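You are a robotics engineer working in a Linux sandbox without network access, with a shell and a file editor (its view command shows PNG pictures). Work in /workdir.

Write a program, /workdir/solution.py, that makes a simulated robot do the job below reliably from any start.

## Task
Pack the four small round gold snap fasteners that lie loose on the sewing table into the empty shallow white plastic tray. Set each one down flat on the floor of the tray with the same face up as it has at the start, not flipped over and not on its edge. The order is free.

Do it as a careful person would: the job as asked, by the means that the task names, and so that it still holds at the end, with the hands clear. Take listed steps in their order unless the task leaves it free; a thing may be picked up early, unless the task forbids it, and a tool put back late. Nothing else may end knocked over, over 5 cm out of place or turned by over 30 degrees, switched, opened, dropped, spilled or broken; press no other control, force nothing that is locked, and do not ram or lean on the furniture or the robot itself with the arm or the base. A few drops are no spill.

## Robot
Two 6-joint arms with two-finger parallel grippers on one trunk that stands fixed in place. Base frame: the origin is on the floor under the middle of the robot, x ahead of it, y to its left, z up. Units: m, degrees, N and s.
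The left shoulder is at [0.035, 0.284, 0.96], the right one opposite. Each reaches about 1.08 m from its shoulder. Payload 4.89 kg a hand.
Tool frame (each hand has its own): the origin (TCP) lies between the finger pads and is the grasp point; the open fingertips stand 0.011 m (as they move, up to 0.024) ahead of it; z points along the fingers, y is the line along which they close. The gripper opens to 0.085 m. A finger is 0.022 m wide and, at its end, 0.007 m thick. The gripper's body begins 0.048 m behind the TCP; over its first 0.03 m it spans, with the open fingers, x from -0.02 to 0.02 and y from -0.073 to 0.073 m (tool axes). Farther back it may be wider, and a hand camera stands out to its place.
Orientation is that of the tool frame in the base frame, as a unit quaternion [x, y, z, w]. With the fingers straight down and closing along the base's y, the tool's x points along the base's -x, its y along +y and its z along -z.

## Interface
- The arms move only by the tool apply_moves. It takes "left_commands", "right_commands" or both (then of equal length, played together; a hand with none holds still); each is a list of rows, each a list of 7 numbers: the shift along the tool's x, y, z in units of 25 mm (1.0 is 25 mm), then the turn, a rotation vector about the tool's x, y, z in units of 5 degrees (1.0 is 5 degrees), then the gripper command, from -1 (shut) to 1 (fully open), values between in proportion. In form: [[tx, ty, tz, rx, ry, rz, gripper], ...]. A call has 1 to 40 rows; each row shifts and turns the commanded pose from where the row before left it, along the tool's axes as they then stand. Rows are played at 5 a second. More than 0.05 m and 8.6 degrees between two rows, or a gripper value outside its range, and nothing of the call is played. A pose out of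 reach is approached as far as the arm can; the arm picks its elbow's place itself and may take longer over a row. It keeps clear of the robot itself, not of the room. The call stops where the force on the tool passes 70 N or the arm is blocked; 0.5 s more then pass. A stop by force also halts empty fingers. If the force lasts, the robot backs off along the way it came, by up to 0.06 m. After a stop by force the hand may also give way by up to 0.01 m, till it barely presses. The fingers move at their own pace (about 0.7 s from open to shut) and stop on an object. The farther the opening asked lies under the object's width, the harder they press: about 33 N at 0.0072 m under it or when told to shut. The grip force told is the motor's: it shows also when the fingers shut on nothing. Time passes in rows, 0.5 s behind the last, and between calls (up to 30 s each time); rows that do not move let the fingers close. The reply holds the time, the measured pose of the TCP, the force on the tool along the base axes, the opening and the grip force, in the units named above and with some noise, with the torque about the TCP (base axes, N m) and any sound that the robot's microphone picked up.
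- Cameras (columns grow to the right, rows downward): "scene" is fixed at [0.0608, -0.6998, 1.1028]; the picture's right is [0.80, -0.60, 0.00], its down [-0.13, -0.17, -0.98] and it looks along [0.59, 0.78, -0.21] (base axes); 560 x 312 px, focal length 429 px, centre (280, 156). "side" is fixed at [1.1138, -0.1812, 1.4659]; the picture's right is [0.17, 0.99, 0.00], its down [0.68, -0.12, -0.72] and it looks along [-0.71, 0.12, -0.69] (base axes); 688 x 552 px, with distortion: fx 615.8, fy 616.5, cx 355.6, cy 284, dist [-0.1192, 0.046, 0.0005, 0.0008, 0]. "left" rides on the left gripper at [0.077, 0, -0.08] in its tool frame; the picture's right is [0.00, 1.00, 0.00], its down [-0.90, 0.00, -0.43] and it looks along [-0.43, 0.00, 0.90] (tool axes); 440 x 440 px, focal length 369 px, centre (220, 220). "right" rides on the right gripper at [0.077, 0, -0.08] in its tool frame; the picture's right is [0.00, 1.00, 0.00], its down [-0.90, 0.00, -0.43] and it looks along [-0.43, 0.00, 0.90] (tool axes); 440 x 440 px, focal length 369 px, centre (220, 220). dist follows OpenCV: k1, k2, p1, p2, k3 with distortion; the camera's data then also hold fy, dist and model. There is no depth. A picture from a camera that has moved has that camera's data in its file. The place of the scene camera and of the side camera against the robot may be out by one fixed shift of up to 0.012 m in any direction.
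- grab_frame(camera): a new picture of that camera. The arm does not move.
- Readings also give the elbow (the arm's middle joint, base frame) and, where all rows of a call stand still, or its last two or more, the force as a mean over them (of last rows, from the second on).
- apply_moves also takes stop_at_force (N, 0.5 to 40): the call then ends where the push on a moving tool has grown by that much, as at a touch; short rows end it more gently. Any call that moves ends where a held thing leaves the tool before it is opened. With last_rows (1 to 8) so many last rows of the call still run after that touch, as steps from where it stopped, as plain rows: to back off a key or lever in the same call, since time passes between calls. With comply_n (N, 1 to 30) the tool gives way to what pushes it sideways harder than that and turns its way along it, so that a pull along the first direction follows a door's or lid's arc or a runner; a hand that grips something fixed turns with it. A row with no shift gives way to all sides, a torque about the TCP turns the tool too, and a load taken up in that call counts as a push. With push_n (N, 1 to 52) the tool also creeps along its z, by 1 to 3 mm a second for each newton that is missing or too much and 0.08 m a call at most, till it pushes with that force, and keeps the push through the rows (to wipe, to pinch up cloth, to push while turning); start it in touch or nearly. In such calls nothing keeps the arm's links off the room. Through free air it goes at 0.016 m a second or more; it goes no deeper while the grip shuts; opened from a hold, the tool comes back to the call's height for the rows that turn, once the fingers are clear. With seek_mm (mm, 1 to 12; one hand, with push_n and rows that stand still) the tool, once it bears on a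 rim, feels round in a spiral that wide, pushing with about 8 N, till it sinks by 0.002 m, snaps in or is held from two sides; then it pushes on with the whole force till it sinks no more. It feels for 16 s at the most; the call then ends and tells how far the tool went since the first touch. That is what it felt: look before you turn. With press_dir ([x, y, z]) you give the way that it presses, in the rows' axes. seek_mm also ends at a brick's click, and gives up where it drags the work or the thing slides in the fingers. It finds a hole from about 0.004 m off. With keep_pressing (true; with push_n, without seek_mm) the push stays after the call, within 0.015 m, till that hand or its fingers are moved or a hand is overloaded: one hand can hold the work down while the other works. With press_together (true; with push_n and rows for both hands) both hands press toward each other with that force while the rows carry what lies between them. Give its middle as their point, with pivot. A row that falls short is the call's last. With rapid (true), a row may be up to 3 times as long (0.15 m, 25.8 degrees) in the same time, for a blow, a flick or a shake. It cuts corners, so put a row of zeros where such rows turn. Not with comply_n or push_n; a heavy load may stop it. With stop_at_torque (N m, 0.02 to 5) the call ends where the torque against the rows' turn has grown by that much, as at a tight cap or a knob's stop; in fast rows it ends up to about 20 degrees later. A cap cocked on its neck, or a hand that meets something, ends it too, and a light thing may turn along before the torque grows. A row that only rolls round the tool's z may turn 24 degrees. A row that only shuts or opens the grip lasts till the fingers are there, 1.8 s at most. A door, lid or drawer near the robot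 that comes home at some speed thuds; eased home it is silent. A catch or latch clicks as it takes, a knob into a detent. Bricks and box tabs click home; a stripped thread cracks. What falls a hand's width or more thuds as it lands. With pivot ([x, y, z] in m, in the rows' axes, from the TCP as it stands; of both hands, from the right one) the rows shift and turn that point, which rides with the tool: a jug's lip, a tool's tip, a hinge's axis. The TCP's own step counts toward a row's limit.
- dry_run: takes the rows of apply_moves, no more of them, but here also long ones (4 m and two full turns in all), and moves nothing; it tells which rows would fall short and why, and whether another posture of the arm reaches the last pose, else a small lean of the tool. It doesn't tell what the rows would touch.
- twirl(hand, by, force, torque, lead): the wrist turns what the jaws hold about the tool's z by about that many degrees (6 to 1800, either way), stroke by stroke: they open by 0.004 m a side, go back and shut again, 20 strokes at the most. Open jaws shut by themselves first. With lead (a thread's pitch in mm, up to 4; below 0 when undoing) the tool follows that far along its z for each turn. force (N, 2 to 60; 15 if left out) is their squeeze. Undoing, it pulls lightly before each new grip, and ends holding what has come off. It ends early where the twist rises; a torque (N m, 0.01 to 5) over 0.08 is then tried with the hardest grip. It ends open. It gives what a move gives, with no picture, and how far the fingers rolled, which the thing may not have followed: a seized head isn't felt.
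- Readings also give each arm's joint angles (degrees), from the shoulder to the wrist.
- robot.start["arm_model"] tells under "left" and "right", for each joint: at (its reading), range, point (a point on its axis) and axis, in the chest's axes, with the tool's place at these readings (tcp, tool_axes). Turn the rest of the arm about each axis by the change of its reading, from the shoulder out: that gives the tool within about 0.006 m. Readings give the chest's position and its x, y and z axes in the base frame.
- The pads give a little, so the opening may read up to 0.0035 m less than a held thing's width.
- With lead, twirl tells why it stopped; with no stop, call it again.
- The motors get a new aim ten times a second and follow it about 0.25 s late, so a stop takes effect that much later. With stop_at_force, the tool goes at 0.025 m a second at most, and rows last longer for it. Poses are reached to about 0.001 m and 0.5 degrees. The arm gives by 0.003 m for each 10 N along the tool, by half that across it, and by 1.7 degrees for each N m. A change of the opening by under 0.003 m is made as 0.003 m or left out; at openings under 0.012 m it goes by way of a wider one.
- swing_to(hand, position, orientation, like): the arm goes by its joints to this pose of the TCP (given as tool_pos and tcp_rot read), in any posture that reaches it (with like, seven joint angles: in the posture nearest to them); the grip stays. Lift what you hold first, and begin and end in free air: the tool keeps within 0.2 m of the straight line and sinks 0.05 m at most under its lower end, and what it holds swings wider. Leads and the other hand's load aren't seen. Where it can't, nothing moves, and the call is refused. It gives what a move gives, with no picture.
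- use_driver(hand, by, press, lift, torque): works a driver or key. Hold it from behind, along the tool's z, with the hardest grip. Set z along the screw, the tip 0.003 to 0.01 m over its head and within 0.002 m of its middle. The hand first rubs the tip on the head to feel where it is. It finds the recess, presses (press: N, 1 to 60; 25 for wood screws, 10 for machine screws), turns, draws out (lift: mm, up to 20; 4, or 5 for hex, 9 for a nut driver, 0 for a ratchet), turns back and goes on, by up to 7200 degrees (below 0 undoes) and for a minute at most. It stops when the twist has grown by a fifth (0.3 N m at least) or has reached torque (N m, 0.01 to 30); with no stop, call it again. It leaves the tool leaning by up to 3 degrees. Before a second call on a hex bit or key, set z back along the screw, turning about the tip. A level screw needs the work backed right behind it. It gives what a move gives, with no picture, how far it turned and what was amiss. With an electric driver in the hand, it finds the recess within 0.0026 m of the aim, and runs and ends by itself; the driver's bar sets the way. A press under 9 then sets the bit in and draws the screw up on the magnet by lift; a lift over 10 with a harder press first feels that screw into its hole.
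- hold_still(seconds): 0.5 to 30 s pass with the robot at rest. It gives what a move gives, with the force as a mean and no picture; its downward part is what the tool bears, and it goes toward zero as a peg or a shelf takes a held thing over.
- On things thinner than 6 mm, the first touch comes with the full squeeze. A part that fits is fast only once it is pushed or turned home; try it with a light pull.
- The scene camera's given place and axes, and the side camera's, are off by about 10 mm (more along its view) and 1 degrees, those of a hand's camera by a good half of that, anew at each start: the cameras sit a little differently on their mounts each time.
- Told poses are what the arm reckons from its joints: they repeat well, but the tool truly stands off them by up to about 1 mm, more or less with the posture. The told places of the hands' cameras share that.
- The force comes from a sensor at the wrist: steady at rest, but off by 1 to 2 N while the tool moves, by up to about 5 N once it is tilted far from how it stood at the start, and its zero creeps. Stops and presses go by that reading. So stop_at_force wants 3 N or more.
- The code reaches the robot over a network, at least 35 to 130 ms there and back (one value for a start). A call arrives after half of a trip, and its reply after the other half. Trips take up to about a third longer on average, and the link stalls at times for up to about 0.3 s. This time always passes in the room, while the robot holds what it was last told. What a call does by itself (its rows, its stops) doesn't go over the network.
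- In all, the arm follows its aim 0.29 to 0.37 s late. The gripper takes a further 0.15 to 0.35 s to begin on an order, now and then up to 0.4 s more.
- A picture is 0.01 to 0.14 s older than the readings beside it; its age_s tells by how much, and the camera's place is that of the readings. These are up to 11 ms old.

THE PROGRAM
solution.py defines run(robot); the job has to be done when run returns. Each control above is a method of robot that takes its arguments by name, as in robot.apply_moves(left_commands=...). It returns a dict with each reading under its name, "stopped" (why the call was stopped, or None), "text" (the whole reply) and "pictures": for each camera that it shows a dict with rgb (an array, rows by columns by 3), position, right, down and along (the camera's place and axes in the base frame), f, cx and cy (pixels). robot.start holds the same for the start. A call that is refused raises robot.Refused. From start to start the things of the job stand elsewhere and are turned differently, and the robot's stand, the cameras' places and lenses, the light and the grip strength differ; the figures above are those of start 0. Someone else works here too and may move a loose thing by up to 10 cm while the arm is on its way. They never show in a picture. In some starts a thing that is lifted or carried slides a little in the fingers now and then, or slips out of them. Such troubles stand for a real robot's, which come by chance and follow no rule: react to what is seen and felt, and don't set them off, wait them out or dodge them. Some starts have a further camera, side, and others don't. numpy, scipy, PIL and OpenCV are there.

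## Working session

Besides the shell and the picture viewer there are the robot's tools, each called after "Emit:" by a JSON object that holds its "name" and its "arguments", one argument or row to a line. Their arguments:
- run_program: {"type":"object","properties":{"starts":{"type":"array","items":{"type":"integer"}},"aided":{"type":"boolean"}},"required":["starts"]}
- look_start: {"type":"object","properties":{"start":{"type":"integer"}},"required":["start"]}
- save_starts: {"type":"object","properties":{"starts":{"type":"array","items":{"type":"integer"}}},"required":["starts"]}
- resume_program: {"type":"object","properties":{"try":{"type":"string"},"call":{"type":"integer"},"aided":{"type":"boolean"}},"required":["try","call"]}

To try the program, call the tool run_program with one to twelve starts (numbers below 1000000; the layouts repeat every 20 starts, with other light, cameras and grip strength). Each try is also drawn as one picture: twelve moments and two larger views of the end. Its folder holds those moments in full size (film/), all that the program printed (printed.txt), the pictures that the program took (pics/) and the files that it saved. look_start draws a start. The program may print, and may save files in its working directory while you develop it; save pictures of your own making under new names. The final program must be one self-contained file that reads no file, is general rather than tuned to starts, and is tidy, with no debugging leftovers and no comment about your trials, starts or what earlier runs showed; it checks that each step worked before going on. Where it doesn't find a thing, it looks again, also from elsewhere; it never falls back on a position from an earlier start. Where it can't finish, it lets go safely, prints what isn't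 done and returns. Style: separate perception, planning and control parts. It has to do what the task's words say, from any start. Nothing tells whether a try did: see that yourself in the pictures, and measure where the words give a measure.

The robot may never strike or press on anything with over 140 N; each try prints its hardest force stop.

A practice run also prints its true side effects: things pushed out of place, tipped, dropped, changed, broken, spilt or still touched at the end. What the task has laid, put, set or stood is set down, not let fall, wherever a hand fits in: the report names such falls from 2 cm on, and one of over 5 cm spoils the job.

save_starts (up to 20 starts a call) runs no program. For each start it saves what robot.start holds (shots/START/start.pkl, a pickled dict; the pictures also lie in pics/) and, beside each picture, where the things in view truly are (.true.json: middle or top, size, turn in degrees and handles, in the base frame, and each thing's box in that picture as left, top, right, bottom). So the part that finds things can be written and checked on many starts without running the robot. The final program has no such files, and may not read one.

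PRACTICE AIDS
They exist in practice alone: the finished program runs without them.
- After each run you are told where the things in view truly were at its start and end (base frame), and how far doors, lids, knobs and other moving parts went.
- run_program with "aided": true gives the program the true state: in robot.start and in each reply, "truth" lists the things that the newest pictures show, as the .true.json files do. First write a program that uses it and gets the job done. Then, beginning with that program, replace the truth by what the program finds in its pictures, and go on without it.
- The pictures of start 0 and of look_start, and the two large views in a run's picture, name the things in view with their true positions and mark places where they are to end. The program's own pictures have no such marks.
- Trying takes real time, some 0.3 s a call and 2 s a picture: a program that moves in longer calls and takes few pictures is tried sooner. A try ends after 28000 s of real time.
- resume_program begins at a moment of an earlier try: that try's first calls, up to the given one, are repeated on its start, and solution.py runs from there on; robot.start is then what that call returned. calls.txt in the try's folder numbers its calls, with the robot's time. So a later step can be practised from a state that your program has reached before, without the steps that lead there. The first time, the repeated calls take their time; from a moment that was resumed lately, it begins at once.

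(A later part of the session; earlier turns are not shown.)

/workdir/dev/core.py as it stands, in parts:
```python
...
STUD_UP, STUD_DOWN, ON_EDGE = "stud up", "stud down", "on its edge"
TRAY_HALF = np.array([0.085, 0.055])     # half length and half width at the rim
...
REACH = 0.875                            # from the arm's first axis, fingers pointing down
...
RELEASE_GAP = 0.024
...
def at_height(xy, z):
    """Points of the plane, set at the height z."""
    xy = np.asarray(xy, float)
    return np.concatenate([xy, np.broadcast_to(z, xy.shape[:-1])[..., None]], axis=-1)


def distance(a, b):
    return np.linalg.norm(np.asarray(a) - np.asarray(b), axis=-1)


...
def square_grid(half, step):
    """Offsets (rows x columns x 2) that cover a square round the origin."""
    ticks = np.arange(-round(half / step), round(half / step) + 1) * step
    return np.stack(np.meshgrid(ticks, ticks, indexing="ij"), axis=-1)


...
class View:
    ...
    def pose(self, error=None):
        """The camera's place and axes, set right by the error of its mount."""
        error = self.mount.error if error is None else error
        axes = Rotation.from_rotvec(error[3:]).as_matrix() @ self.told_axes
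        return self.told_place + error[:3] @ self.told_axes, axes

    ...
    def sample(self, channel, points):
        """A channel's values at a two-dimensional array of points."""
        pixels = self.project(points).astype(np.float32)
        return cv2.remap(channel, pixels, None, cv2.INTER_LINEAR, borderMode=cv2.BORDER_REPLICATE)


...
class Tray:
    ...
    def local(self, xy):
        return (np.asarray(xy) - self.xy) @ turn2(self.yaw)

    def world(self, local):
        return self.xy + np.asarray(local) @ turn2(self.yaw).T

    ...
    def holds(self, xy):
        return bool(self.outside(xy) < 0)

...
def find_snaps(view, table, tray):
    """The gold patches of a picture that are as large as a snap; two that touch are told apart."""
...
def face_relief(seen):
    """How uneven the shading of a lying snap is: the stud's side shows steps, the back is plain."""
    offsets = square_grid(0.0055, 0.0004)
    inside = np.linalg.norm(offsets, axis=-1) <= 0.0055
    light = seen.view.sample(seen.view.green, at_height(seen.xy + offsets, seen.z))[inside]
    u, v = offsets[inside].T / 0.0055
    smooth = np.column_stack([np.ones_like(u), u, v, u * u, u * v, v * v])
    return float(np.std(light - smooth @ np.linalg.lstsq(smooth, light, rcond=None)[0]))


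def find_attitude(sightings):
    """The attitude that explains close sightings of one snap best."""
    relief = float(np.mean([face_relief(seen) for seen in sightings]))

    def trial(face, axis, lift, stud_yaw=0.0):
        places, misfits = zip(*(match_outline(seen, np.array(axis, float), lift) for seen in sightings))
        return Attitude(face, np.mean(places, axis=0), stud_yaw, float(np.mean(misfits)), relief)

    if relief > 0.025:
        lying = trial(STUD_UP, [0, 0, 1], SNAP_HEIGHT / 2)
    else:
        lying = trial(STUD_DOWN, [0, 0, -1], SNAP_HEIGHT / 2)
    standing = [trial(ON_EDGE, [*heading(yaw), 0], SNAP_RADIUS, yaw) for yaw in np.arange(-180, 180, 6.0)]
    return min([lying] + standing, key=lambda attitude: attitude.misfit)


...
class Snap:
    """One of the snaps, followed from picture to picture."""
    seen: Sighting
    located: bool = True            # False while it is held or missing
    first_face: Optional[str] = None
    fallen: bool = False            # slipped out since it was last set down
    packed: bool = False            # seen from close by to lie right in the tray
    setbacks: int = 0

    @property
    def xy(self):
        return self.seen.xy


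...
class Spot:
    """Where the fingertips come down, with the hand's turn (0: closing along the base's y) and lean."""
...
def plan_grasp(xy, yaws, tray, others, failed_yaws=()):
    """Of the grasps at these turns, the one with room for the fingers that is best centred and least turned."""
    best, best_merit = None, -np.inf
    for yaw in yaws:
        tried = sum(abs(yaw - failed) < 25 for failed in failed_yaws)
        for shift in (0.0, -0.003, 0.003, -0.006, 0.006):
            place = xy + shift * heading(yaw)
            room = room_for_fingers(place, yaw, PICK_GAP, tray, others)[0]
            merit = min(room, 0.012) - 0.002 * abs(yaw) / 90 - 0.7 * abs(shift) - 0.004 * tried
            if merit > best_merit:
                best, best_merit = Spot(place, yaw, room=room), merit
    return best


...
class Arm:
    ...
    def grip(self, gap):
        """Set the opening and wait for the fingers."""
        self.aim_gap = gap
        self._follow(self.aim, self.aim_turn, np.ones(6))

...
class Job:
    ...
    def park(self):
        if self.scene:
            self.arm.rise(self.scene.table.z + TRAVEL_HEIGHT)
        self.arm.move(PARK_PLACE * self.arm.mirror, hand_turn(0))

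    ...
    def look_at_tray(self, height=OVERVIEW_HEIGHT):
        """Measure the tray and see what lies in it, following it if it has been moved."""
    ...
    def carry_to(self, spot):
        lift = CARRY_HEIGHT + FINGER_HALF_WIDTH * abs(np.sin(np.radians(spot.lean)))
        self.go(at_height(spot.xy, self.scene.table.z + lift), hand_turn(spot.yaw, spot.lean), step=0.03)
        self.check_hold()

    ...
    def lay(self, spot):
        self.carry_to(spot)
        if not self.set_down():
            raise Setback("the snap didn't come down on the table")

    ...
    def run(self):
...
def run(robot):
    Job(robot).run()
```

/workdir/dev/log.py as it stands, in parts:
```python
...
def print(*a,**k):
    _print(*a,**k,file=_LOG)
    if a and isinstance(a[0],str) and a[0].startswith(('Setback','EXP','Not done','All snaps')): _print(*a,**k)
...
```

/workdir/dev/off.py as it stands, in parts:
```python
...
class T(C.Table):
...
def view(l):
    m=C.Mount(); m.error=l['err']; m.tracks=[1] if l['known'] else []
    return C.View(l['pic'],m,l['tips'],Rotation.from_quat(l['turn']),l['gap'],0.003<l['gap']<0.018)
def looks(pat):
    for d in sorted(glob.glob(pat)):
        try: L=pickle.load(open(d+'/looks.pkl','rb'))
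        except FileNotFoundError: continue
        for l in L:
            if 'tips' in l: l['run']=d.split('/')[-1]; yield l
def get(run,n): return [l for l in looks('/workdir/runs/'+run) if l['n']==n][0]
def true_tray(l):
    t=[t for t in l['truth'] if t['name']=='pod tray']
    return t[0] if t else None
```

```bash
cd /workdir; sed -n 800,1200p dev/core.py; cat dev/log.py; cat dev/exp_roll.py
```

```text
# ======================================================================================
# The job
# ======================================================================================

class Setback(Exception):
    """A step didn't work; the job looks again and goes on from what it sees."""


class Job:
    MAX_ROUNDS = 40
    MAX_SETBACKS = 7        # for one snap

    def __init__(self, robot):
        self.robot = robot
        self.arms = [Arm(robot, side) for side in SIDES]
        self.arm = self.arms[-1]        # the arm at work; the other one is parked
        self.scene = None
        self.held = None
        self.failed_grasps = []

    # ---- moving and looking ----

    def go(self, place, turn=None, gap=None, step=0.045):
        if not self.arm.move(place, turn, gap, step):
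            self.check_hold()
            raise Setback("the %s hand didn't get to its aim" % self.arm.side)

    def park(self):
        if self.scene:
            self.arm.rise(self.scene.table.z + TRAVEL_HEIGHT)
        self.arm.move(PARK_PLACE * self.arm.mirror, hand_turn(0))

    def use(self, arm):
        if arm is not self.arm:
            self.park()
            self.arm = arm

    def nearest_arm(self, xy):
        if distance(xy, self.arm.base) < REACH - 0.08:
            return self.arm
        return min(self.arms, key=lambda arm: distance(xy, arm.base))

    def survey(self):
        """Pictures of the whole table from above; both arms end parked."""
        for arm in self.arms:
            arm.move(PARK_PLACE * arm.mirror, hand_turn(0), FULL_GAP)
        views = []
        for arm in self.arms:
            for place in SURVEY_PLACES[::-1]:
                arm.move(place * arm.mirror)
                views.append(arm.look())
            arm.move(PARK_PLACE * arm.mirror)
        return views

    def view_from(self, xy, height, yaw=0.0):
        """A picture from above xy, reached without sweeping low over the table."""
        arm, table = self.arm, self.scene.table
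        place = plan_viewpoint(xy, height + 0.02 * (not table.felt), table, arm.base)
        if not arm.rise(table.z + min(height, CLOSE_HEIGHT if distance(arm.aim[:2], place[:2]) < 0.1 else 0.09)):
            self.check_hold()
        self.go(place, hand_turn(yaw, tilt=lean_back(place[:2], table)), None if self.held else PICK_GAP)
        return arm.look()

    def look_at(self, xy, height, yaw=0.0):
        self.scene.note(self.view_from(xy, height, yaw), self.held)

    def look_at_tray(self, height=OVERVIEW_HEIGHT):
        """Measure the tray and see what lies in it, following it if it has been moved."""
        scene = self.scene
        for extra in (0.0, 0.0, 0.06, 0.06):
            view = self.view_from(scene.tray.xy - [0.02, 0.0], height + extra)
            tray = find_tray(view, scene.table.z)
            if tray:
                scene.note_tray(tray)
            if tray and tray.seen > 0.55 and tray.support > 0.8:
                scene.note(view, self.held)
                return
        raise Setback("the tray isn't where it was")

    def sight(self, snap, height, yaw):
        """See a snap again from right above it; beside a wall of the tray, with the camera over it."""
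        before = snap.xy
        by_wall = abs(self.scene.tray.outside(before)) < WALL_SHADOW
        view = self.view_from(before + by_wall * CAMERA_OFFSET * heading(yaw), height, yaw)
        self.scene.note(view)
        if snap.seen.view is not view:
            snap.located = snap.packed = False
        if not snap.located or distance(snap.xy, before) > 0.03:
            raise Setback("a snap isn't where it was")
        return snap.seen

    def search(self, places):
        """Look at these places, with these turns of the hand, until no snap is missing."""
        for xy, yaw in places:
            if len(self.scene.located) >= SNAP_COUNT and not any(
                    snap.fallen and not snap.located for snap in self.scene.snaps):
                return
            self.use(self.nearest_arm(xy))
            self.look_at(xy, TRAVEL_HEIGHT, yaw)

    def examine(self, snap, approach=True):
        """A snap's attitude, seen from close by; from three sides in the tray or where one view leaves a doubt."""
        mount = self.arm.mount
        track = [self.sight(snap, TRAVEL_HEIGHT, 0.0)] if approach else []
        yaw = self.grasp(snap, snap.xy).yaw if approach else self.yaw()
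        close = [self.sight(snap, CLOSE_HEIGHT, yaw)]
        attitude = find_attitude(close)
        plain = attitude.face == STUD_UP and attitude.misfit < 0.16 and attitude.relief > 0.035
        if not plain or not mount.known or self.scene.tray.holds(snap.xy):
            turns = [turn for turn in yaw + np.array([-120, -60, 60, 120]) if abs(turn) <= 100]
            close += [self.sight(snap, CLOSE_HEIGHT, turn) for turn in sorted(turns, key=lambda t: abs(t - yaw))[:2]]
            attitude = find_attitude(close)
        if attitude.face == STUD_UP and approach and all(seen.whole for seen in track + close):
            if not mount.learn(track + close):
                raise Setback("a snap moved while it was looked at")
            attitude = find_attitude(close)
        if snap.first_face is None:
            snap.first_face = STUD_UP if attitude.face == ON_EDGE or snap.fallen else attitude.face
        return attitude

    def yaw(self):
        x, y, _ = self.arm.aim_turn.apply([0, 1, 0])
        return float(np.degrees(np.arctan2(-x, y)))

    # ---- handling ----

    def pick(self, snap, spot, width, grip_height=0.001):
        """Feel for the surface beside a snap, grip it grip_height above that and lift it."""
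        arm, scene = self.arm, self.scene
        xy = snap.xy
        self.failed_grasps.append((xy, spot.yaw))
        self.go(at_height(spot.xy, arm.aim[2]), hand_turn(spot.yaw, spot.lean), PICK_GAP)
        surface = scene.surface(xy)
        touch = arm.touch_down(surface, 0.010 if scene.table.felt else 0.035)
        if touch is None or touch > surface + (0.003 if scene.table.felt else 0.03):
            raise Setback("the fingers didn't come down beside the snap")
        if not scene.table.felt or touch < surface - 0.003:
            scene.table.z += touch - surface
            scene.table.felt = True
            for each in self.arms:
                each.mount.refit()
        self.go(arm.aim + [0, 0, grip_height])
        arm.grip(0.0)
        if abs(arm.gap - width) > 0.003:
            arm.grip(PICK_GAP)
            raise Setback("the fingers didn't shut on the snap")
        self.failed_grasps.pop()
        self.held, snap.located, snap.packed = snap, False, False
        arm.rise(scene.table.z + CARRY_HEIGHT + arm.overhang, 0.012)
        self.check_hold()

    def check_hold(self):
        """If the snap has left the fingers, look for it where the hand has just been."""
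        if self.held and not self.arm.holding:
            self.held.fallen, self.held = True, None
            here = self.arm.aim[:2]
            self.search([(here, 0.0), (here, 60.0), (here, -60.0)])
            raise Setback("a snap slipped out of the fingers")

    def carry_to(self, spot):
        lift = CARRY_HEIGHT + FINGER_HALF_WIDTH * abs(np.sin(np.radians(spot.lean)))
        self.go(at_height(spot.xy, self.scene.table.z + lift), hand_turn(spot.yaw, spot.lean), step=0.03)
        self.check_hold()

    def set_down(self):
        """Lower the held snap onto the surface under it and let go. False, still holding, if it meets another."""
        arm, snap = self.arm, self.held
        surface = self.scene.surface(arm.aim[:2])
        touch = arm.touch_down(surface, 0.008)
        self.check_hold()
        if touch is None or touch > surface + 0.010:
            arm.rise(self.scene.table.z + CARRY_HEIGHT + arm.overhang)
            self.check_hold()
            return False
        arm.grip(RELEASE_GAP)
        self.held, snap.fallen = None, False
        here = arm.aim[:2]
        arm.rise(self.scene.table.z + CLOSE_HEIGHT, 0.015)
        view = self.view_from(here, CLOSE_HEIGHT, self.yaw())
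        self.scene.expect(snap, view, here)
        self.scene.note(view)
        if not snap.located:
            raise Setback("the snap isn't where it was set down")
        return True

    def put_in_tray(self):
        """Carry the held snap over a free spot of the tray, make sure of the tray and set it down."""
        scene = self.scene
        for _ in range(5):
            spot = plan_place(scene.tray, scene.others(self.held), self.arm.base)
            if spot is None:
                return self.hand_on()
            self.carry_to(spot)
            view = self.arm.look()
            tray = fit_tray(view, scene.tray, scene.table.z)
            if tray.seen > 0.15 and tray.support > 0.7 and tray.weakest > 0.5 and scene.note_tray(tray):
                scene.note(view, self.held)
                room = room_for_fingers(spot.xy, spot.yaw, RELEASE_GAP, tray, scene.others(self.held))[0]
                if not tray.holds(spot.xy) or room < min(spot.room, 0.012) - 0.004:
                    continue
                if self.set_down():
                    return
            self.look_at_tray(TRAY_VIEW_HEIGHT)
        raise Setback("no sure spot was found in the tray")

    def hand_on(self):
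        """Leave the held snap on the table where the other arm reaches it."""
        spot = plan_relay(self.scene, self.scene.others(self.held), [arm.base for arm in self.arms])
        if spot is None:
            raise Setback("neither the tray nor a free spot is in reach")
        self.lay(spot)

    def lay(self, spot):
        self.carry_to(spot)
        if not self.set_down():
            raise Setback("the snap didn't come down on the table")

    def grasp(self, snap, xy, yaws=YAWS):
        scene = self.scene
        failed = [yaw for place, yaw in self.failed_grasps if distance(place, xy) < 0.015]
        lean = lean_back(xy, scene.table)
        if lean > -3 or len(yaws) == 1:
            return plan_grasp(xy, yaws, scene.tray, scene.others(snap), failed)
        spot = plan_grasp(xy, yaws[np.abs(yaws) <= 30], scene.tray, scene.others(snap), failed)
        return Spot(xy + 0.005 * heading(spot.yaw), spot.yaw, lean, spot.room)

    def turn_over(self, snap, attitude):
        """Bring a fallen snap a step nearer to its first face: from its back to its edge, from there flat."""
        scene, base = self.scene, self.arm.base
        place = plan_turning_place(attitude.xy, scene, scene.others(snap), base)
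        if place is None:
            raise Setback("there is no room to turn a snap over")
        if attitude.face == ON_EDGE:
            facing = (attitude.stud_yaw + 90) % 180 - 90
            by_rim = self.grasp(snap, attitude.xy, [facing])
            by_faces = self.grasp(snap, attitude.xy, [facing - 90 if facing > 0 else facing + 90])
            if by_rim.room > min(0.002, by_faces.room):
                self.pick(snap, by_rim, 2 * SNAP_RADIUS, 0.0035)
                stud_ahead = heading(facing) @ heading(attitude.stud_yaw) > 0
                lean = LEAN_DOWN if stud_ahead == (snap.first_face == STUD_UP) else 45.0
                spot = Spot(place, roomy_yaw(place, base, lean), lean)
            else:
                self.pick(snap, by_faces, SNAP_HEIGHT)
                spot = Spot(place, 0.0)
        elif distance(place, attitude.xy) > 0.015:
            self.pick(snap, self.grasp(snap, attitude.xy), 2 * SNAP_RADIUS)
            spot = Spot(place, 0.0)
        else:
            yaw = roomy_yaw(place, base, LEAN_UP)
            corner = FINGER_HALF_WIDTH * np.cos(np.radians(LEAN_UP)) + 0.0007
            self.pick(snap, Spot(attitude.xy - corner * heading(yaw), yaw, LEAN_UP), 2 * SNAP_RADIUS, 0.0006)
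            spot = Spot(place, yaw, LEAN_DOWN)
        if distance(spot.xy, self.arm.aim[:2]) > 0.03:
            self.carry_to(Spot(spot.xy, spot.yaw))
        self.lay(spot)

    def advance(self, snap):
        """Take one snap a step further: into the tray if it lies right, else toward lying right."""
        scene = self.scene
        attitude = self.examine(snap)
        if attitude.face != snap.first_face:
            return self.turn_over(snap, attitude)
        spot = self.grasp(snap, attitude.xy)
        if scene.tray.holds(snap.xy) and not (snap.fallen and spot.room > 0.003):
            snap.packed = True
            return
        self.pick(snap, spot, 2 * SNAP_RADIUS)
        self.put_in_tray()
        if scene.tray.holds(snap.xy):
            snap.packed = self.examine(snap, approach=False).face == snap.first_face
            self.look_at_tray()

    # ---- the order of work ----

    def arm_for(self, snap):
        """The arm that reaches the snap and has the shortest stretch to it and to the tray."""
        def stretch(arm):
            to_snap, to_tray = distance(snap.xy, arm.base), distance(self.scene.tray.xy, arm.base)
            return to_snap > REACH - 0.015, max(to_snap, to_tray - 0.02) - 0.04 * (arm is self.arm)
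        return min(self.arms, key=stretch)

    def next_snap(self):
        waiting = [snap for snap in self.scene.located
                   if snap not in self.scene.packed and snap.setbacks < self.MAX_SETBACKS]
        return min(waiting, default=None, key=lambda snap: (
            snap.setbacks // 3, not (snap.seen.whole or snap.fallen), self.arm_for(snap) is not self.arm,
            -self.scene.tray.outside(snap.xy)))

    def look_everywhere(self):
        self.park()
        self.scene.note_survey(self.survey())
        if self.scene.tray:
            self.search(plan_search(self.scene))

    def let_go(self):
        """Set a snap that is still held down on the nearest free part of the table."""
        arm, scene = self.arm, self.scene
        if self.held and arm.holding:
            places = free_places(scene, scene.others(self.held), 0.05)
            places = places[distance(places, arm.base) < REACH]
            arm.rise(scene.table.z + CARRY_HEIGHT + arm.overhang)
            if len(places):
                arm.move(at_height(places[distance(places, arm.aim[:2]).argmin()], arm.aim[2]), step=0.03)
            arm.touch_down(scene.table.z, 0.008)
        if self.held:
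            arm.grip(RELEASE_GAP)
            self.held.fallen, self.held = True, None

    def work(self):
        searches = 0
        for _ in range(self.MAX_ROUNDS):
            if len(self.scene.packed) >= SNAP_COUNT:
                return
            snap = self.next_snap() if self.scene.tray else None
            try:
                if snap:
                    self.use(self.arm_for(snap))
                    if snap.setbacks and self.scene.tray.outside(snap.xy) < 0.15:
                        self.look_at_tray()
                    self.advance(snap)
                elif searches < 3:
                    searches += 1
                    self.look_everywhere()
                else:
                    return
            except (Setback, self.robot.Refused) as setback:
                print("Setback:", setback)
                self.let_go()
                if snap:
                    snap.setbacks += 1

    def run(self):
        first_views = [arm.view(self.robot.start) for arm in self.arms]
        self.scene = Scene(first_views + self.survey())
        self.work()
        self.park()
        missing = SNAP_COUNT - len(self.scene.packed)
        print("All snaps lie in the tray." if missing <= 0 else "Not done: %d snaps aren't packed." % missing)


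def run(robot):
    Job(robot).run()


# ---------------- development logging ----------------
import pickle as _pickle, sys as _sys
_LOG=open('log.txt','w',buffering=1); _print=print
def print(*a,**k):
    _print(*a,**k,file=_LOG)
    if a and isinstance(a[0],str) and a[0].startswith(('Setback','EXP','Not done','All snaps')): _print(*a,**k)
class _Spy:
    def __init__(self, robot):
        self.r=robot; self.start=robot.start; self.Refused=robot.Refused; self.n=0; self.log=[]; self.job=None; self.truth=None
    def __getattr__(self, name):
        fn=getattr(self.r,name)
        def call(**kw):
            out=fn(**kw); self.n+=1
            if name=='grab_frame':
                side=kw['camera']; arm=[a for a in self.job.arms if a.side==side][0]
                tr=[t for t in (out.get('truth') or []) if t['name'] in('snap fastener','pod tray') and 'centre' in t]
                self.truth=tr
                st=[]; f=_sys._getframe(1)
                while f and len(st)<7: st.append(f.f_code.co_name); f=f.f_back
                st=[s for s in st if s not in('look','view_from','<listcomp>','w')]
                sc=self.job.scene
                self.log.append(dict(n=self.n,side=side,pic=out['pictures'][side],truth=tr,gap=arm.gap,err=arm.mount.error.copy(),known=arm.mount.known,tips=arm.tips,turn=arm.turn.as_quat(),table_z=sc.table.z if sc else None,edge=sc.table.edge if sc else None,tray=(sc.tray.xy,sc.tray.yaw) if sc and sc.tray else None,stack=['']+st))
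                print(self.n,'look',side,st[:3],' '.join('%s(%.3f,%.3f,%.3f t%d)'%(t['name'][0],*t['centre'],t['tilt']) for t in tr))
            elif name!='dry_run':
                side='left' if 'left_commands' in kw else 'right'
                extra=[l for l in out['text'].split('\n') if not l.startswith(('left','right','clock','chest','stopped'))]
                print(self.n,out['clock'],side,len(kw.get(side+'_commands',[])),out[side+'_tool_pos'],'gap',out[side+'_finger_gap'],out[side+'_grasp_force'],'F',out[side+'_ft_force'],(out['stopped'] or '')[:70],[e[:200] for e in extra] or '')
            return out
        return call
def _trace(name):
    fn=globals()[name]
    def w(*a,**k):
        out=fn(*a,**k)
        if _sys._getframe(1).f_code.co_name!='find_tray': print('   ',name,'->',out)
        return out
    globals()[name]=w
Sighting.__repr__=lambda s:'S(%.4f,%.4f c%.2f)'%(*s.xy,s.cover)
Tray.__repr__=lambda s:'Tray(%.4f,%.4f %.1f seen %.2f sup %.2f weak %.2f)'%(*s.xy,s.yaw,s.seen,s.support,s.weakest)
Spot.__repr__=lambda s:'Spot(%.4f,%.4f yaw %.1f lean %.0f room %.4f)'%(*s.xy,s.yaw,s.lean,s.room)
Attitude.__repr__=lambda s:'Att(%s %.4f,%.4f stud %.0f misfit %.3f relief %.3f)'%(s.face,*s.xy,s.stud_yaw,s.misfit,s.relief)
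for _n in ('find_tray','fit_tray','plan_grasp','plan_place','plan_relay','find_snaps','find_attitude','plan_turning_place'): _trace(_n)
np.set_printoptions(precision=4,suppress=True,legacy='1.25')
def run(robot):
    spy=_Spy(robot); job=Job(spy); spy.job=job
    try: (dev_main(job) if 'dev_main' in globals() else job.run())
    finally:
        _pickle.dump(spy.log,open('looks.pkl','wb'))
        print('table',job.scene.table.z,job.scene.table.edge,'mounts',[(a.mount.error[:3]*1000,np.degrees(a.mount.error[3:])) for a in job.arms])

def dev_main(job):
    first=[a.view(job.robot.start) for a in job.arms]
    job.scene=Scene(first+job.survey())
    snap=job.next_snap()
    job.use(job.arm_for(snap))
    for want in (STUD_DOWN,STUD_UP):
        for k in range(7):
            try:
                att=job.examine(snap)
                t=min([t for t in job.robot.truth if t['name'][0]=='s'],key=lambda t:distance(t['centre'][:2],att.xy),default=dict(centre=None,tilt=None,yaw=None))
                print('EXP',want,att,'TRUE',t['centre'],t['tilt'],t['yaw'])
                snap.first_face=want
                if att.face==want: break
                job.turn_over(snap,att)
            except Setback as e:
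                print('EXP setback',e); job.let_go()
    job.park()
```

```bash
cd /workdir/dev; ls; cat t5.py; echo ------; cat t6.py; echo -----; cat evalp.py; echo ----; cat off.py; echo; cat ev.py; ls /tmp/relief.pkl; ls ../runs
```

```text
core.py
core_v1.py
core_v2.py
core_v3.py
ev.py
evalp.py
exp_roll.py
log.py
off.py
show.py
t1.py
t2.py
t3.py
t4.py
t5.py
t6.py
from off import *
rows=[]
for l in looks('/workdir/runs/0*'):
    if l.get('edge') is None or not l['known'] or l['tips'][2]>0.86 or 0.003<l['gap']<0.018: continue
    if 'sight' not in l['stack']: continue
    v=view(l); tt=true_tray(l)
    if not tt: continue
    table=T(0.7993,l['edge']); tray=C.Tray(np.array(tt['centre'][:2]),tt['yaw'])
    found=C.find_snaps(v,table,tray)
    if not found: continue
    s=min(found,key=lambda s:C.distance(s.pixel,[220,230]))
    t=min([t for t in l['truth'] if t['name'][0]=='s'],key=lambda t:C.distance(t['centre'][:2],s.xy))
    if t['tilt']==90: continue
    crop=cv2.getRectSubPix(l['pic']['rgb'],(48,48),tuple(map(float,s.pixel)))
    rows.append((t['tilt'],C.face_relief(s),l['run'],l['n'],crop))
pickle.dump(rows,open('/tmp/relief.pkl','wb'))
up=sorted([r for r in rows if r[0]==0],key=lambda r:r[1]); dn=sorted([r for r in rows if r[0]==180],key=lambda r:-r[1])
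print(len(up),len(dn))
def tile(r):
    im=cv2.resize(r[4][...,::-1],(160,160),interpolation=cv2.INTER_CUBIC); cv2.putText(im,'%.3f %s'%(r[1],r[2][9:]),(2,12),0,0.45,(255,0,0),1); return im
cv2.imwrite('/workdir/pics/a.png',np.vstack([np.hstack([tile(r) for r in g]) for g in (up[:8],up[8:16],dn[:8],dn[8:32:3])]))
------
import pickle,cv2,numpy as np
rows=pickle.load(open('/tmp/relief.pkl','rb'))
up=sorted([r for r in rows if r[0]==0],key=lambda r:r[1]); dn=sorted([r for r in rows if r[0]==180],key=lambda r:-r[1])
def tile(r):
    im=cv2.resize(r[4][...,::-1],(160,160),interpolation=cv2.INTER_CUBIC); cv2.putText(im,'%.3f %s'%(r[1],r[2][9:]),(2,12),0,0.45,(255,0,0),1); return im
cv2.imwrite('/workdir/pics/a.png',np.vstack([np.hstack([tile(r) for r in g]) for g in (up[:8],up[8:16],dn[:8],dn[8:24:2])]))
-----
"""offline perception statistics over logged looks"""
from off import *
import collections,time
pat=sys.argv[1]; what=sys.argv[2]
stats=collections.defaultdict(list); bad=[]
for l in looks(pat):
    if not l['truth'] or l.get('edge') is None: continue
    v=view(l); tt=true_tray(l); table=T(0.7993,l['edge'])
    if not tt: continue
    tray=C.Tray(np.array(tt['centre'][:2]),tt['yaw'])
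    if 't' in what:
        ref=C.fit_tray(v,tray,table.z)
        t0=time.time(); f=C.find_tray(v,table.z); stats['time'].append(time.time()-t0)
        if ref.seen>0.55:
            if f is None or f.support<0.8 or f.shift_to(tray)>(0.008 if l['known'] else 0.03): bad.append((l['run'],l['n'],'tray',f,ref))
            elif l['known']: stats['trayerr'].append(f.shift_to(tray)); stats['support'].append(f.support)
        elif f is not None and f.seen>0.55 and f.support>0.8 and f.shift_to(tray)>0.03: bad.append((l['run'],l['n'],'false tray',f,ref))
    if 's' in what:
        found=C.find_snaps(v,table,tray); snaps=[t for t in l['truth'] if t['name'][0]=='s']
        close=l['tips'][2]<0.86
        for s in found:
            if min(C.distance(s.xy,t['centre'][:2]) for t in snaps)>(0.012 if l['known'] else 0.03): bad.append((l['run'],l['n'],'false snap',s.xy,s.cover))
        for t in snaps:
            c=np.array(t['centre'])
            if c[2]>0.82: continue
            sc=C.Scene.__new__(C.Scene); sc.table=table; sc.tray=tray
            if not sc.in_plain_view(v,c[:2]): continue
            s=min(found,key=lambda s:C.distance(s.xy,c[:2]),default=None)
            if s is None or C.distance(s.xy,c[:2])>(0.012 if l['known'] else 0.03): bad.append((l['run'],l['n'],'missed',c)); continue
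            if not l['known']: continue
            key=('tray' if tray.holds(c[:2]) else 'wood','close' if close else 'far',t['tilt'])
            stats[key+('cover',)].append(s.cover); stats[key+('err',)].append(C.distance(s.xy,c[:2])*1000)
            if close and 'a' in what and C.distance(c[:2],l['tips'][:2])<0.01:
                a=C.find_attitude([s]); want={0:C.STUD_UP,180:C.STUD_DOWN}.get(t['tilt'],C.ON_EDGE)
                stats[key+('misfit',)].append(a.misfit); stats[key+('relief',)].append(a.relief); stats[key+('aerr',)].append(C.distance(a.xy,c[:2])*1000)
                if a.face!=want: bad.append((l['run'],l['n'],want,a))
for k in sorted(stats,key=str): print(k,len(stats[k]),np.round(np.percentile(stats[k],[0,5,50,95,100]),3))
print(len(bad),'bad')
for b in bad[:25]: print(b)
----
"""offline helpers: rebuild views from logged looks"""
import sys,glob,pickle,importlib.util,numpy as np,cv2
from scipy.spatial.transform import Rotation
spec=importlib.util.spec_from_file_location('core','/workdir/dev/core.py'); C=importlib.util.module_from_spec(spec); sys.modules['core']=C; spec.loader.exec_module(C)
class T(C.Table):
    def __init__(s,z,edge): s.z=z; s.edge=edge; s.felt=True
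def view(l):
    m=C.Mount(); m.error=l['err']; m.tracks=[1] if l['known'] else []
    return C.View(l['pic'],m,l['tips'],Rotation.from_quat(l['turn']),l['gap'],0.003<l['gap']<0.018)
def looks(pat):
    for d in sorted(glob.glob(pat)):
        try: L=pickle.load(open(d+'/looks.pkl','rb'))
        except FileNotFoundError: continue
        for l in L:
            if 'tips' in l: l['run']=d.split('/')[-1]; yield l
def get(run,n): return [l for l in looks('/workdir/runs/'+run) if l['n']==n][0]
def true_tray(l):
    t=[t for t in l['truth'] if t['name']=='pod tray']
    return t[0] if t else None

"""events of runs: truth changes between looks, stops, setbacks, final tilts"""
import sys,re,numpy as np
for d in sys.argv[1:]:
    print('==',d); prev=None; last=None
    for line in open(d+'/log.txt'):
        m=re.match(r'(\d+) look (\w+) (\[.*?\]) ?(.*)',line)
        if m:
            tr=re.findall(r'(\w)\(([-\d.]+),([-\d.]+),([-\d.]+) t(\d+)\)',m.group(4))
            if not tr: print('  ',m.group(1),'no truth'); continue
            cur=[(a,np.array([float(x),float(y),float(z)]),int(t)) for a,x,y,z,t in tr]; last=m.group(4)
            if prev and len(prev)==len(cur):
                for k,(p,c) in enumerate(zip(prev,cur)):
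                    if np.linalg.norm(p[1]-c[1])>0.0015 or p[2]!=c[2]:
                        if c[0]=='p' or (c[1][2]<0.84 and not (p[1][2]>0.84 and 'set_down' in m.group(3) and c[2]==0)):
                            print('  ',m.group(1),m.group(3),c[0],k,p[1],p[2],'->',c[1],c[2])
            prev=cur
        elif line.startswith('Setback') or 'left the tool' in line or 'blocked' in line or 'short' in line: print('  ',line.strip()[:170])
    print('   last:',last)
/tmp/relief.pkl
002_start0
003_start0
003_start1
003_start2
003_start3
004_start2
004_start3
005_start2
005_start5
005_start6
005_start7
006_start0
006_start1
006_start3
006_start4
006_start6
006_start8
007_start10
007_start11
007_start12
007_start13
007_start14
007_start9
008_start15
008_start16
008_start17
008_start18
008_start19
008_start22
009_start41
009_start43
```

```bash
cd /workdir/dev; cat > t7.py <<'E'
from off import *
rows=[]
for l in looks('/workdir/runs/0*'):
    if l.get('edge') is None or not l['known'] or l['tips'][2]>0.86 or 0.003<l['gap']<0.018: continue
    if 'sight' not in l['stack']: continue
    v=view(l); tt=true_tray(l)
    if not tt: continue
    table=T(0.7993,l['edge']); tray=C.Tray(np.array(tt['centre'][:2]),tt['yaw'])
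    found=C.find_snaps(v,table,tray)
    if not found: continue
    s=min(found,key=lambda s:C.distance(s.pixel,[220,230]))
    t=min([t for t in l['truth'] if t['name'][0]=='s'],key=lambda t:C.distance(t['centre'][:2],s.xy))
    if t['tilt']==90: continue
    off=C.square_grid(0.0092,0.0004)
    pts=C.at_height(s.xy+off,s.z)
    patch=np.dstack([v.sample(v.rgb[...,k].copy(),pts) for k in range(3)])
    cam=v.pose()[0]
    rows.append(dict(tilt=t['tilt'],run=l['run'],n=l['n'],patch=patch,tray=tray.holds(s.xy),cam=cam-C.at_height(s.xy,s.z),cover=s.cover))
pickle.dump(rows,open('/tmp/rel2.pkl','wb'))
print(len(rows))
E
python3 t7.py
cat > t8.py <<'E'
import pickle,cv2,numpy as np,sys
sys.path.insert(0,'/workdir/dev')
rows=pickle.load(open('/tmp/rel2.pkl','rb'))
t=np.arange(-23,24)*0.0004
U,V=np.meshgrid(t,t,indexing='ij'); R=np.hypot(U,V)
def rel(r,sig,rad,deg,ch):
    p=r['patch']; g=np.log({'g':p[...,1],'rg':(p[...,0]+p[...,1])/2,'r':p[...,0]}[ch]+8)
    ins=R<=rad
    u,v=U[ins]/rad,V[ins]/rad
    A=np.column_stack([u**0,u,v]+([u*u,u*v,v*v] if deg==2 else []))
    res=np.zeros_like(g); res[ins]=g[ins]-A@np.linalg.lstsq(A,g[ins],rcond=None)[0]
    if sig: res=cv2.GaussianBlur(res,(0,0),sig)
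    return res[ins].std()
for ch in ('g','rg'):
  for deg in (1,2):
    for rad in (0.005,0.0055,0.006):
      for sig in (0,1,1.6):
        up=np.array([rel(r,sig,rad,deg,ch) for r in rows if r['tilt']==0]); dn=np.array([rel(r,sig,rad,deg,ch) for r in rows if r['tilt']==180])
        print(ch,deg,rad,sig,'up',np.round(np.percentile(up,[0,2,50]),4),'dn',np.round(np.percentile(dn,[50,100]),4),'ratio %.2f'%(up.min()/dn.max()))
E
python3 t8.py
```

```text
291
g 1 0.005 0 up [0.0423 0.0618 0.1212] dn [0.007  0.0156] ratio 2.71
g 1 0.005 1 up [0.0329 0.0482 0.097 ] dn [0.0055 0.0123] ratio 2.68
g 1 0.005 1.6 up [0.0255 0.0372 0.0772] dn [0.0043 0.0101] ratio 2.53
g 1 0.0055 0 up [0.042  0.0652 0.1242] dn [0.0079 0.0182] ratio 2.31
g 1 0.0055 1 up [0.0336 0.0535 0.1009] dn [0.0062 0.0149] ratio 2.25
g 1 0.0055 1.6 up [0.0271 0.0436 0.0841] dn [0.0049 0.0126] ratio 2.15
g 1 0.006 0 up [0.0433 0.0661 0.1268] dn [0.0084 0.0203] ratio 2.13
g 1 0.006 1 up [0.0351 0.0565 0.1059] dn [0.0069 0.0172] ratio 2.04
g 1 0.006 1.6 up [0.0291 0.0475 0.0894] dn [0.0054 0.0149] ratio 1.95
g 2 0.005 0 up [0.0352 0.0505 0.0967] dn [0.0062 0.0146] ratio 2.42
g 2 0.005 1 up [0.0258 0.0391 0.0728] dn [0.0045 0.0102] ratio 2.53
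g 2 0.005 1.6 up [0.0188 0.029  0.055 ] dn [0.0036 0.0071] ratio 2.65
g 2 0.0055 0 up [0.0333 0.0501 0.0968] dn [0.0065 0.0147] ratio 2.26
g 2 0.0055 1 up [0.025  0.0393 0.0753] dn [0.0048 0.0107] ratio 2.32
g 2 0.0055 1.6 up [0.0184 0.0302 0.0584] dn [0.0038 0.0083] ratio 2.23
g 2 0.006 0 up [0.0319 0.0516 0.0967] dn [0.0067 0.0145] ratio 2.20
g 2 0.006 1 up [0.0239 0.0403 0.0767] dn [0.0053 0.0108] ratio 2.22
g 2 0.006 1.6 up [0.0176 0.031  0.0606] dn [0.0041 0.009 ] ratio 1.96
rg 1 0.005 0 up [0.0331 0.0561 0.1069] dn [0.0062 0.0145] ratio 2.28
rg 1 0.005 1 up [0.0257 0.0428 0.0857] dn [0.005  0.0116] ratio 2.22
rg 1 0.005 1.6 up [0.02   0.0325 0.0693] dn [0.0039 0.0095] ratio 2.10
rg 1 0.0055 0 up [0.033  0.0581 0.1097] dn [0.007  0.0167] ratio 1.97
rg 1 0.0055 1 up [0.0261 0.0466 0.0902] dn [0.0056 0.0138] ratio 1.88
rg 1 0.0055 1.6 up [0.0209 0.0371 0.0757] dn [0.0044 0.0117] ratio 1.78
rg 1 0.006 0 up [0.0345 0.0584 0.1123] dn [0.0076 0.0187] ratio 1.85
rg 1 0.006 1 up [0.0276 0.0486 0.0933] dn [0.0061 0.0159] ratio 1.74
rg 1 0.006 1.6 up [0.0228 0.0404 0.0802] dn [0.0049 0.0138] ratio 1.65
rg 2 0.005 0 up [0.0274 0.0433 0.0831] dn [0.0054 0.0115] ratio 2.37
rg 2 0.005 1 up [0.0199 0.0331 0.0626] dn [0.0039 0.0083] ratio 2.39
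rg 2 0.005 1.6 up [0.0143 0.0247 0.0476] dn [0.0031 0.0066] ratio 2.17
rg 2 0.0055 0 up [0.0262 0.0438 0.0833] dn [0.0057 0.0115] ratio 2.28
rg 2 0.0055 1 up [0.0193 0.0343 0.0659] dn [0.0042 0.0093] ratio 2.07
rg 2 0.0055 1.6 up [0.0139 0.0259 0.0511] dn [0.0033 0.0077] ratio 1.81
rg 2 0.006 0 up [0.0257 0.0452 0.084 ] dn [0.0062 0.012 ] ratio 2.14
rg 2 0.006 1 up [0.0189 0.0357 0.0673] dn [0.0047 0.01  ] ratio 1.89
rg 2 0.006 1.6 up [0.0137 0.0279 0.0531] dn [0.0037 0.0084] ratio 1.63
```

```bash
cd /workdir; python3 dev/ev.py runs/00[678]_start* | grep -v "last:" | cut -c1-190 | head -90
```

```text
== runs/006_start0
== runs/006_start1
   53 105.0 right 7 [0.6735, 0.0206, 0.835] gap 0.0 19.2 F [0.1, 0.0, 0.7] stopped in row 7 (right hand): the held thing left the tool; the comma
   57 ['look_at', 'search', 'check_hold'] s 0 [0.674 0.02  0.848] 0 -> [0.676 0.026 0.806] 0
   Setback: a snap slipped out of the fingers
   81 ['look_at', 'search', 'check_hold'] s 0 [0.675 0.021 0.845] 0 -> [0.681 0.046 0.806] 0
   81 ['look_at', 'search', 'check_hold'] s 1 [0.712 0.011 0.806] 0 -> [0.716 0.03  0.806] 0
   81 ['look_at', 'search', 'check_hold'] p 4 [ 0.685 -0.011  0.817] 0 -> [0.689 0.01  0.817] 0
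   Setback: a snap slipped out of the fingers
== runs/006_start3
   29 71.2 right 16 [0.6413, -0.0354, 0.8695] gap 0.0 17.9 F [-0.7, 0.4, -0.5] stopped in row 10 (right hand): the held thing left the tool; the comm
   32 ['look_at', 'search', 'check_hold'] s 3 [0.593 0.135 0.802] 0 -> [0.625 0.023 0.802] 0
   Setback: a snap slipped out of the fingers
   42 93.7 right 15 [0.6842, -0.2422, 0.8701] gap 0.0 17.7 F [-0.4, -0.2, -0.3] stopped in row 8 (right hand): the held thing left the tool; the comma
   45 ['look_at', 'search', 'check_hold'] s 1 [ 0.705 -0.378  0.802] 0 -> [ 0.691 -0.291  0.802] 0
   Setback: a snap slipped out of the fingers
   56 114.4 right 7 [0.6254, 0.023, 0.8667] gap 0.0 17.8 F [-0.2, -0.2, 0.6] stopped in row 6 (right hand): the held thing left the tool; the comma
   Setback: a snap slipped out of the fingers
== runs/006_start4
== runs/006_start6
   Setback: the fingers didn't shut on the snap
   78 ['look_at_tray', 'work', 'run'] s 3 [0.529 0.096 0.802] 0 -> [0.58  0.167 0.802] 0
   Setback: a snap isn't where it was
   Setback: the snap isn't where it was set down
== runs/006_start8
   Setback: the fingers didn't shut on the snap
   31 ['sight', 'examine', 'advance'] s 3 [0.607 0.236 0.802] 0 -> [0.579 0.161 0.802] 0
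   Setback: a snap isn't where it was
== runs/007_start10
   29 68.0 right 29 [0.6132, 0.0509, 0.8693] gap 0.0 15.9 F [0.0, -0.1, -0.2] stopped in row 17 (right hand): the held thing left the tool; the comm
   31 ['look_at', 'search', 'check_hold'] s 0 [ 0.633 -0.273  0.802] 0 -> [ 0.616 -0.013  0.802] 0
   Setback: a snap slipped out of the fingers
   97 192.8 left 13 [0.6001, 0.0668, 0.8694] gap 0.0 17.7 F [0.2, -0.4, 0.3] stopped in row 6 (left hand): the held thing left the tool; the comman
   99 ['look_at', 'search', 'check_hold'] s 0 [ 0.616 -0.013  0.802] 0 -> [0.61  0.014 0.802] 0
   Setback: a snap slipped out of the fingers
== runs/007_start11
== runs/007_start12
   109 211.8 left 20 [0.6567, -0.0489, 0.8696] gap 0.0 31.0 F [0.1, 1.0, 0.2] stopped in row 20 (left hand): the held thing left the tool; the comma
   111 ['look_at', 'search', 'check_hold'] s 3 [0.616 0.31  0.802] 0 -> [ 0.629 -0.066  0.806] 180
   Setback: a snap slipped out of the fingers
   134 ['set_down', 'lay', 'turn_over'] s 3 [ 0.629 -0.066  0.806] 180 -> [0.59  0.188 0.802] 180
   155 ['set_down', 'lay', 'turn_over'] s 3 [0.59  0.188 0.802] 180 -> [0.591 0.195 0.807] 90
   176 ['set_down', 'lay', 'turn_over'] s 3 [0.591 0.195 0.807] 90 -> [0.592 0.205 0.802] 0
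== runs/007_start13
   Setback: the fingers didn't shut on the snap
   57 ['look_at_tray', 'work', 'run'] s 0 [ 0.616 -0.259  0.802] 0 -> [ 0.566 -0.238  0.802] 0
   Setback: a snap isn't where it was
== runs/007_start14
   Setback: the fingers didn't shut on the snap
   31 ['sight', 'examine', 'advance'] s 0 [ 0.706 -0.318  0.802] 0 -> [ 0.742 -0.408  0.802] 0
   Setback: a snap isn't where it was
   41 82.2 right 27 [0.712, -0.2706, 0.8699] gap 0.0 27.6 F [0.2, 0.4, -0.1] stopped in row 10 (right hand): the held thing left the tool; the comm
   Setback: a snap slipped out of the fingers
== runs/007_start9
   50 ['sight', 'examine', 'advance'] s 0 [ 0.563 -0.113  0.802] 0 -> [ 0.612 -0.136  0.802] 0
   Setback: a snap isn't where it was
== runs/008_start15
== runs/008_start16
== runs/008_start17
   Setback: the fingers didn't shut on the snap
   57 ['look_at_tray', 'work', 'run'] s 1 [ 0.718 -0.148  0.802] 0 -> [ 0.646 -0.124  0.802] 0
   Setback: a snap isn't where it was
== runs/008_start18
   Setback: the fingers didn't shut on the snap
   31 ['sight', 'examine', 'advance'] s 0 [ 0.7   -0.357  0.802] 0 -> [ 0.703 -0.258  0.802] 0
   Setback: a snap isn't where it was
== runs/008_start19
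== runs/008_start22
```

```bash
cd /workdir/dev; python3 - <<'E'
s=open('core.py').read()
def rep(a,b,n=1):
    global s
    assert s.count(a)==n,(a,s.count(a))
    s=s.replace(a,b)
rep('''    offsets = square_grid(0.0055, 0.0004)
    inside = np.linalg.norm(offsets, axis=-1) <= 0.0055
    light = seen.view.sample(seen.view.green, at_height(seen.xy + offsets, seen.z))[inside]
    u, v = offsets[inside].T / 0.0055
    smooth = np.column_stack([np.ones_like(u), u, v, u * u, u * v, v * v])
    return float(np.std(light - smooth @ np.linalg.lstsq(smooth, light, rcond=None)[0]))


def find_attitude(sightings):
    """The attitude that explains close sightings of one snap best."""
''','''    offsets = square_grid(0.005, 0.0004)
    inside = np.linalg.norm(offsets, axis=-1) <= 0.005
    light = seen.view.sample(seen.view.green, at_height(seen.xy + offsets, seen.z))[inside]
    slope = at_height(offsets[inside], 1.0)
    return float(np.std(light - slope @ np.linalg.lstsq(slope, light, rcond=None)[0]))


def find_attitude(sightings, likely_face=None):
    """The attitude that explains close sightings of one snap best; a doubtful face counts as the likely one."""
''')
rep('''    if relief > 0.025:
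''','''    if relief > {STUD_UP: 0.019, STUD_DOWN: 0.036}.get(likely_face, 0.026):
''')
rep('''        attitude = find_attitude(close)
        plain = attitude.face == STUD_UP and attitude.misfit < 0.16 and attitude.relief > 0.035
''','''        attitude = find_attitude(close, snap.face)
        plain = attitude.face == STUD_UP and attitude.misfit < 0.16 and attitude.relief > 0.05
''')
rep('''[:2]]
            attitude = find_attitude(close)
''','''[:2]]
            attitude = find_attitude(close, snap.face)
''')
rep('''looked at")
            attitude = find_attitude(close)
''','''looked at")
            attitude = find_attitude(close, snap.face)
        snap.face = attitude.face
''')
rep('''    first_face: Optional[str] = None
''','''    first_face: Optional[str] = None
    face: Optional[str] = None      # as last seen, unless it has fallen or been turned since
''')
rep('''            self.held.fallen, self.held = True, None
            here''','''            self.lose_held()
            here''')
rep('''            arm.grip(RELEASE_GAP)
            self.held.fallen, self.held = True, None
''','''            arm.grip(RELEASE_GAP)
            self.lose_held()
''')
rep('''    def check_hold(self):
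''','''    def lose_held(self):
        self.held.fallen, self.held.face = True, None
        self.held = None

    def check_hold(self):
''')
rep('''            self.carry_to(Spot(spot.xy, spot.yaw))
        self.lay(spot)
''','''            self.carry_to(Spot(spot.xy, spot.yaw))
        snap.face = None
        self.lay(spot)
''')
rep("for shift in (0.0, -0.003, 0.003, -0.006, 0.006):","for shift in (0.0, -0.003, 0.003, -0.006, 0.006, -0.008, 0.008):")
open('core.py','w').write(s)
E
cat > exp_drop.py <<'E'

# forced drops: the fingers are opened at carrying height near the tray
def dev_main(job):
    rng=np.random.default_rng(int(abs(job.robot.start['pictures']['left']['rgb'].astype(int).sum()))%100000)
    orig=job.put_in_tray; state=dict(n=0)
    def put():
        if state['n']<EXP_DROPS and rng.random()<0.75:
            state['n']+=1
            tray=job.scene.tray
            for _ in range(50):
                xy=tray.world(rng.uniform(-1,1,2)*(TRAY_HALF+0.012))
                if distance(xy,job.arm.base)<REACH-0.03: break
            lean=rng.choice([0,0,rng.uniform(-30,45)])
            yaw=rng.uniform(-60,60)
            job.carry_to(Spot(xy,yaw,lean))
            print('EXP drop at local',tray.local(xy),'lean',round(lean))
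            job.arm.grip(0.022); job.arm.grip(0.0)
            job.check_hold()
        orig()
    job.put_in_tray=put
    job.run()
    job.look_at_tray()
    print('EXP end',[(np.round(job.scene.tray.local(t['centre'][:2]),3).tolist(),t['centre'][2],t['tilt']) for t in job.robot.truth if t['name'][0]=='s'])
    job.park()
EXP_DROPS=4
E
cd ..; cat dev/core.py dev/log.py dev/exp_drop.py > solution.py; python3 -c "import solution"; rm -f log.txt
```

```text
(no output)
```

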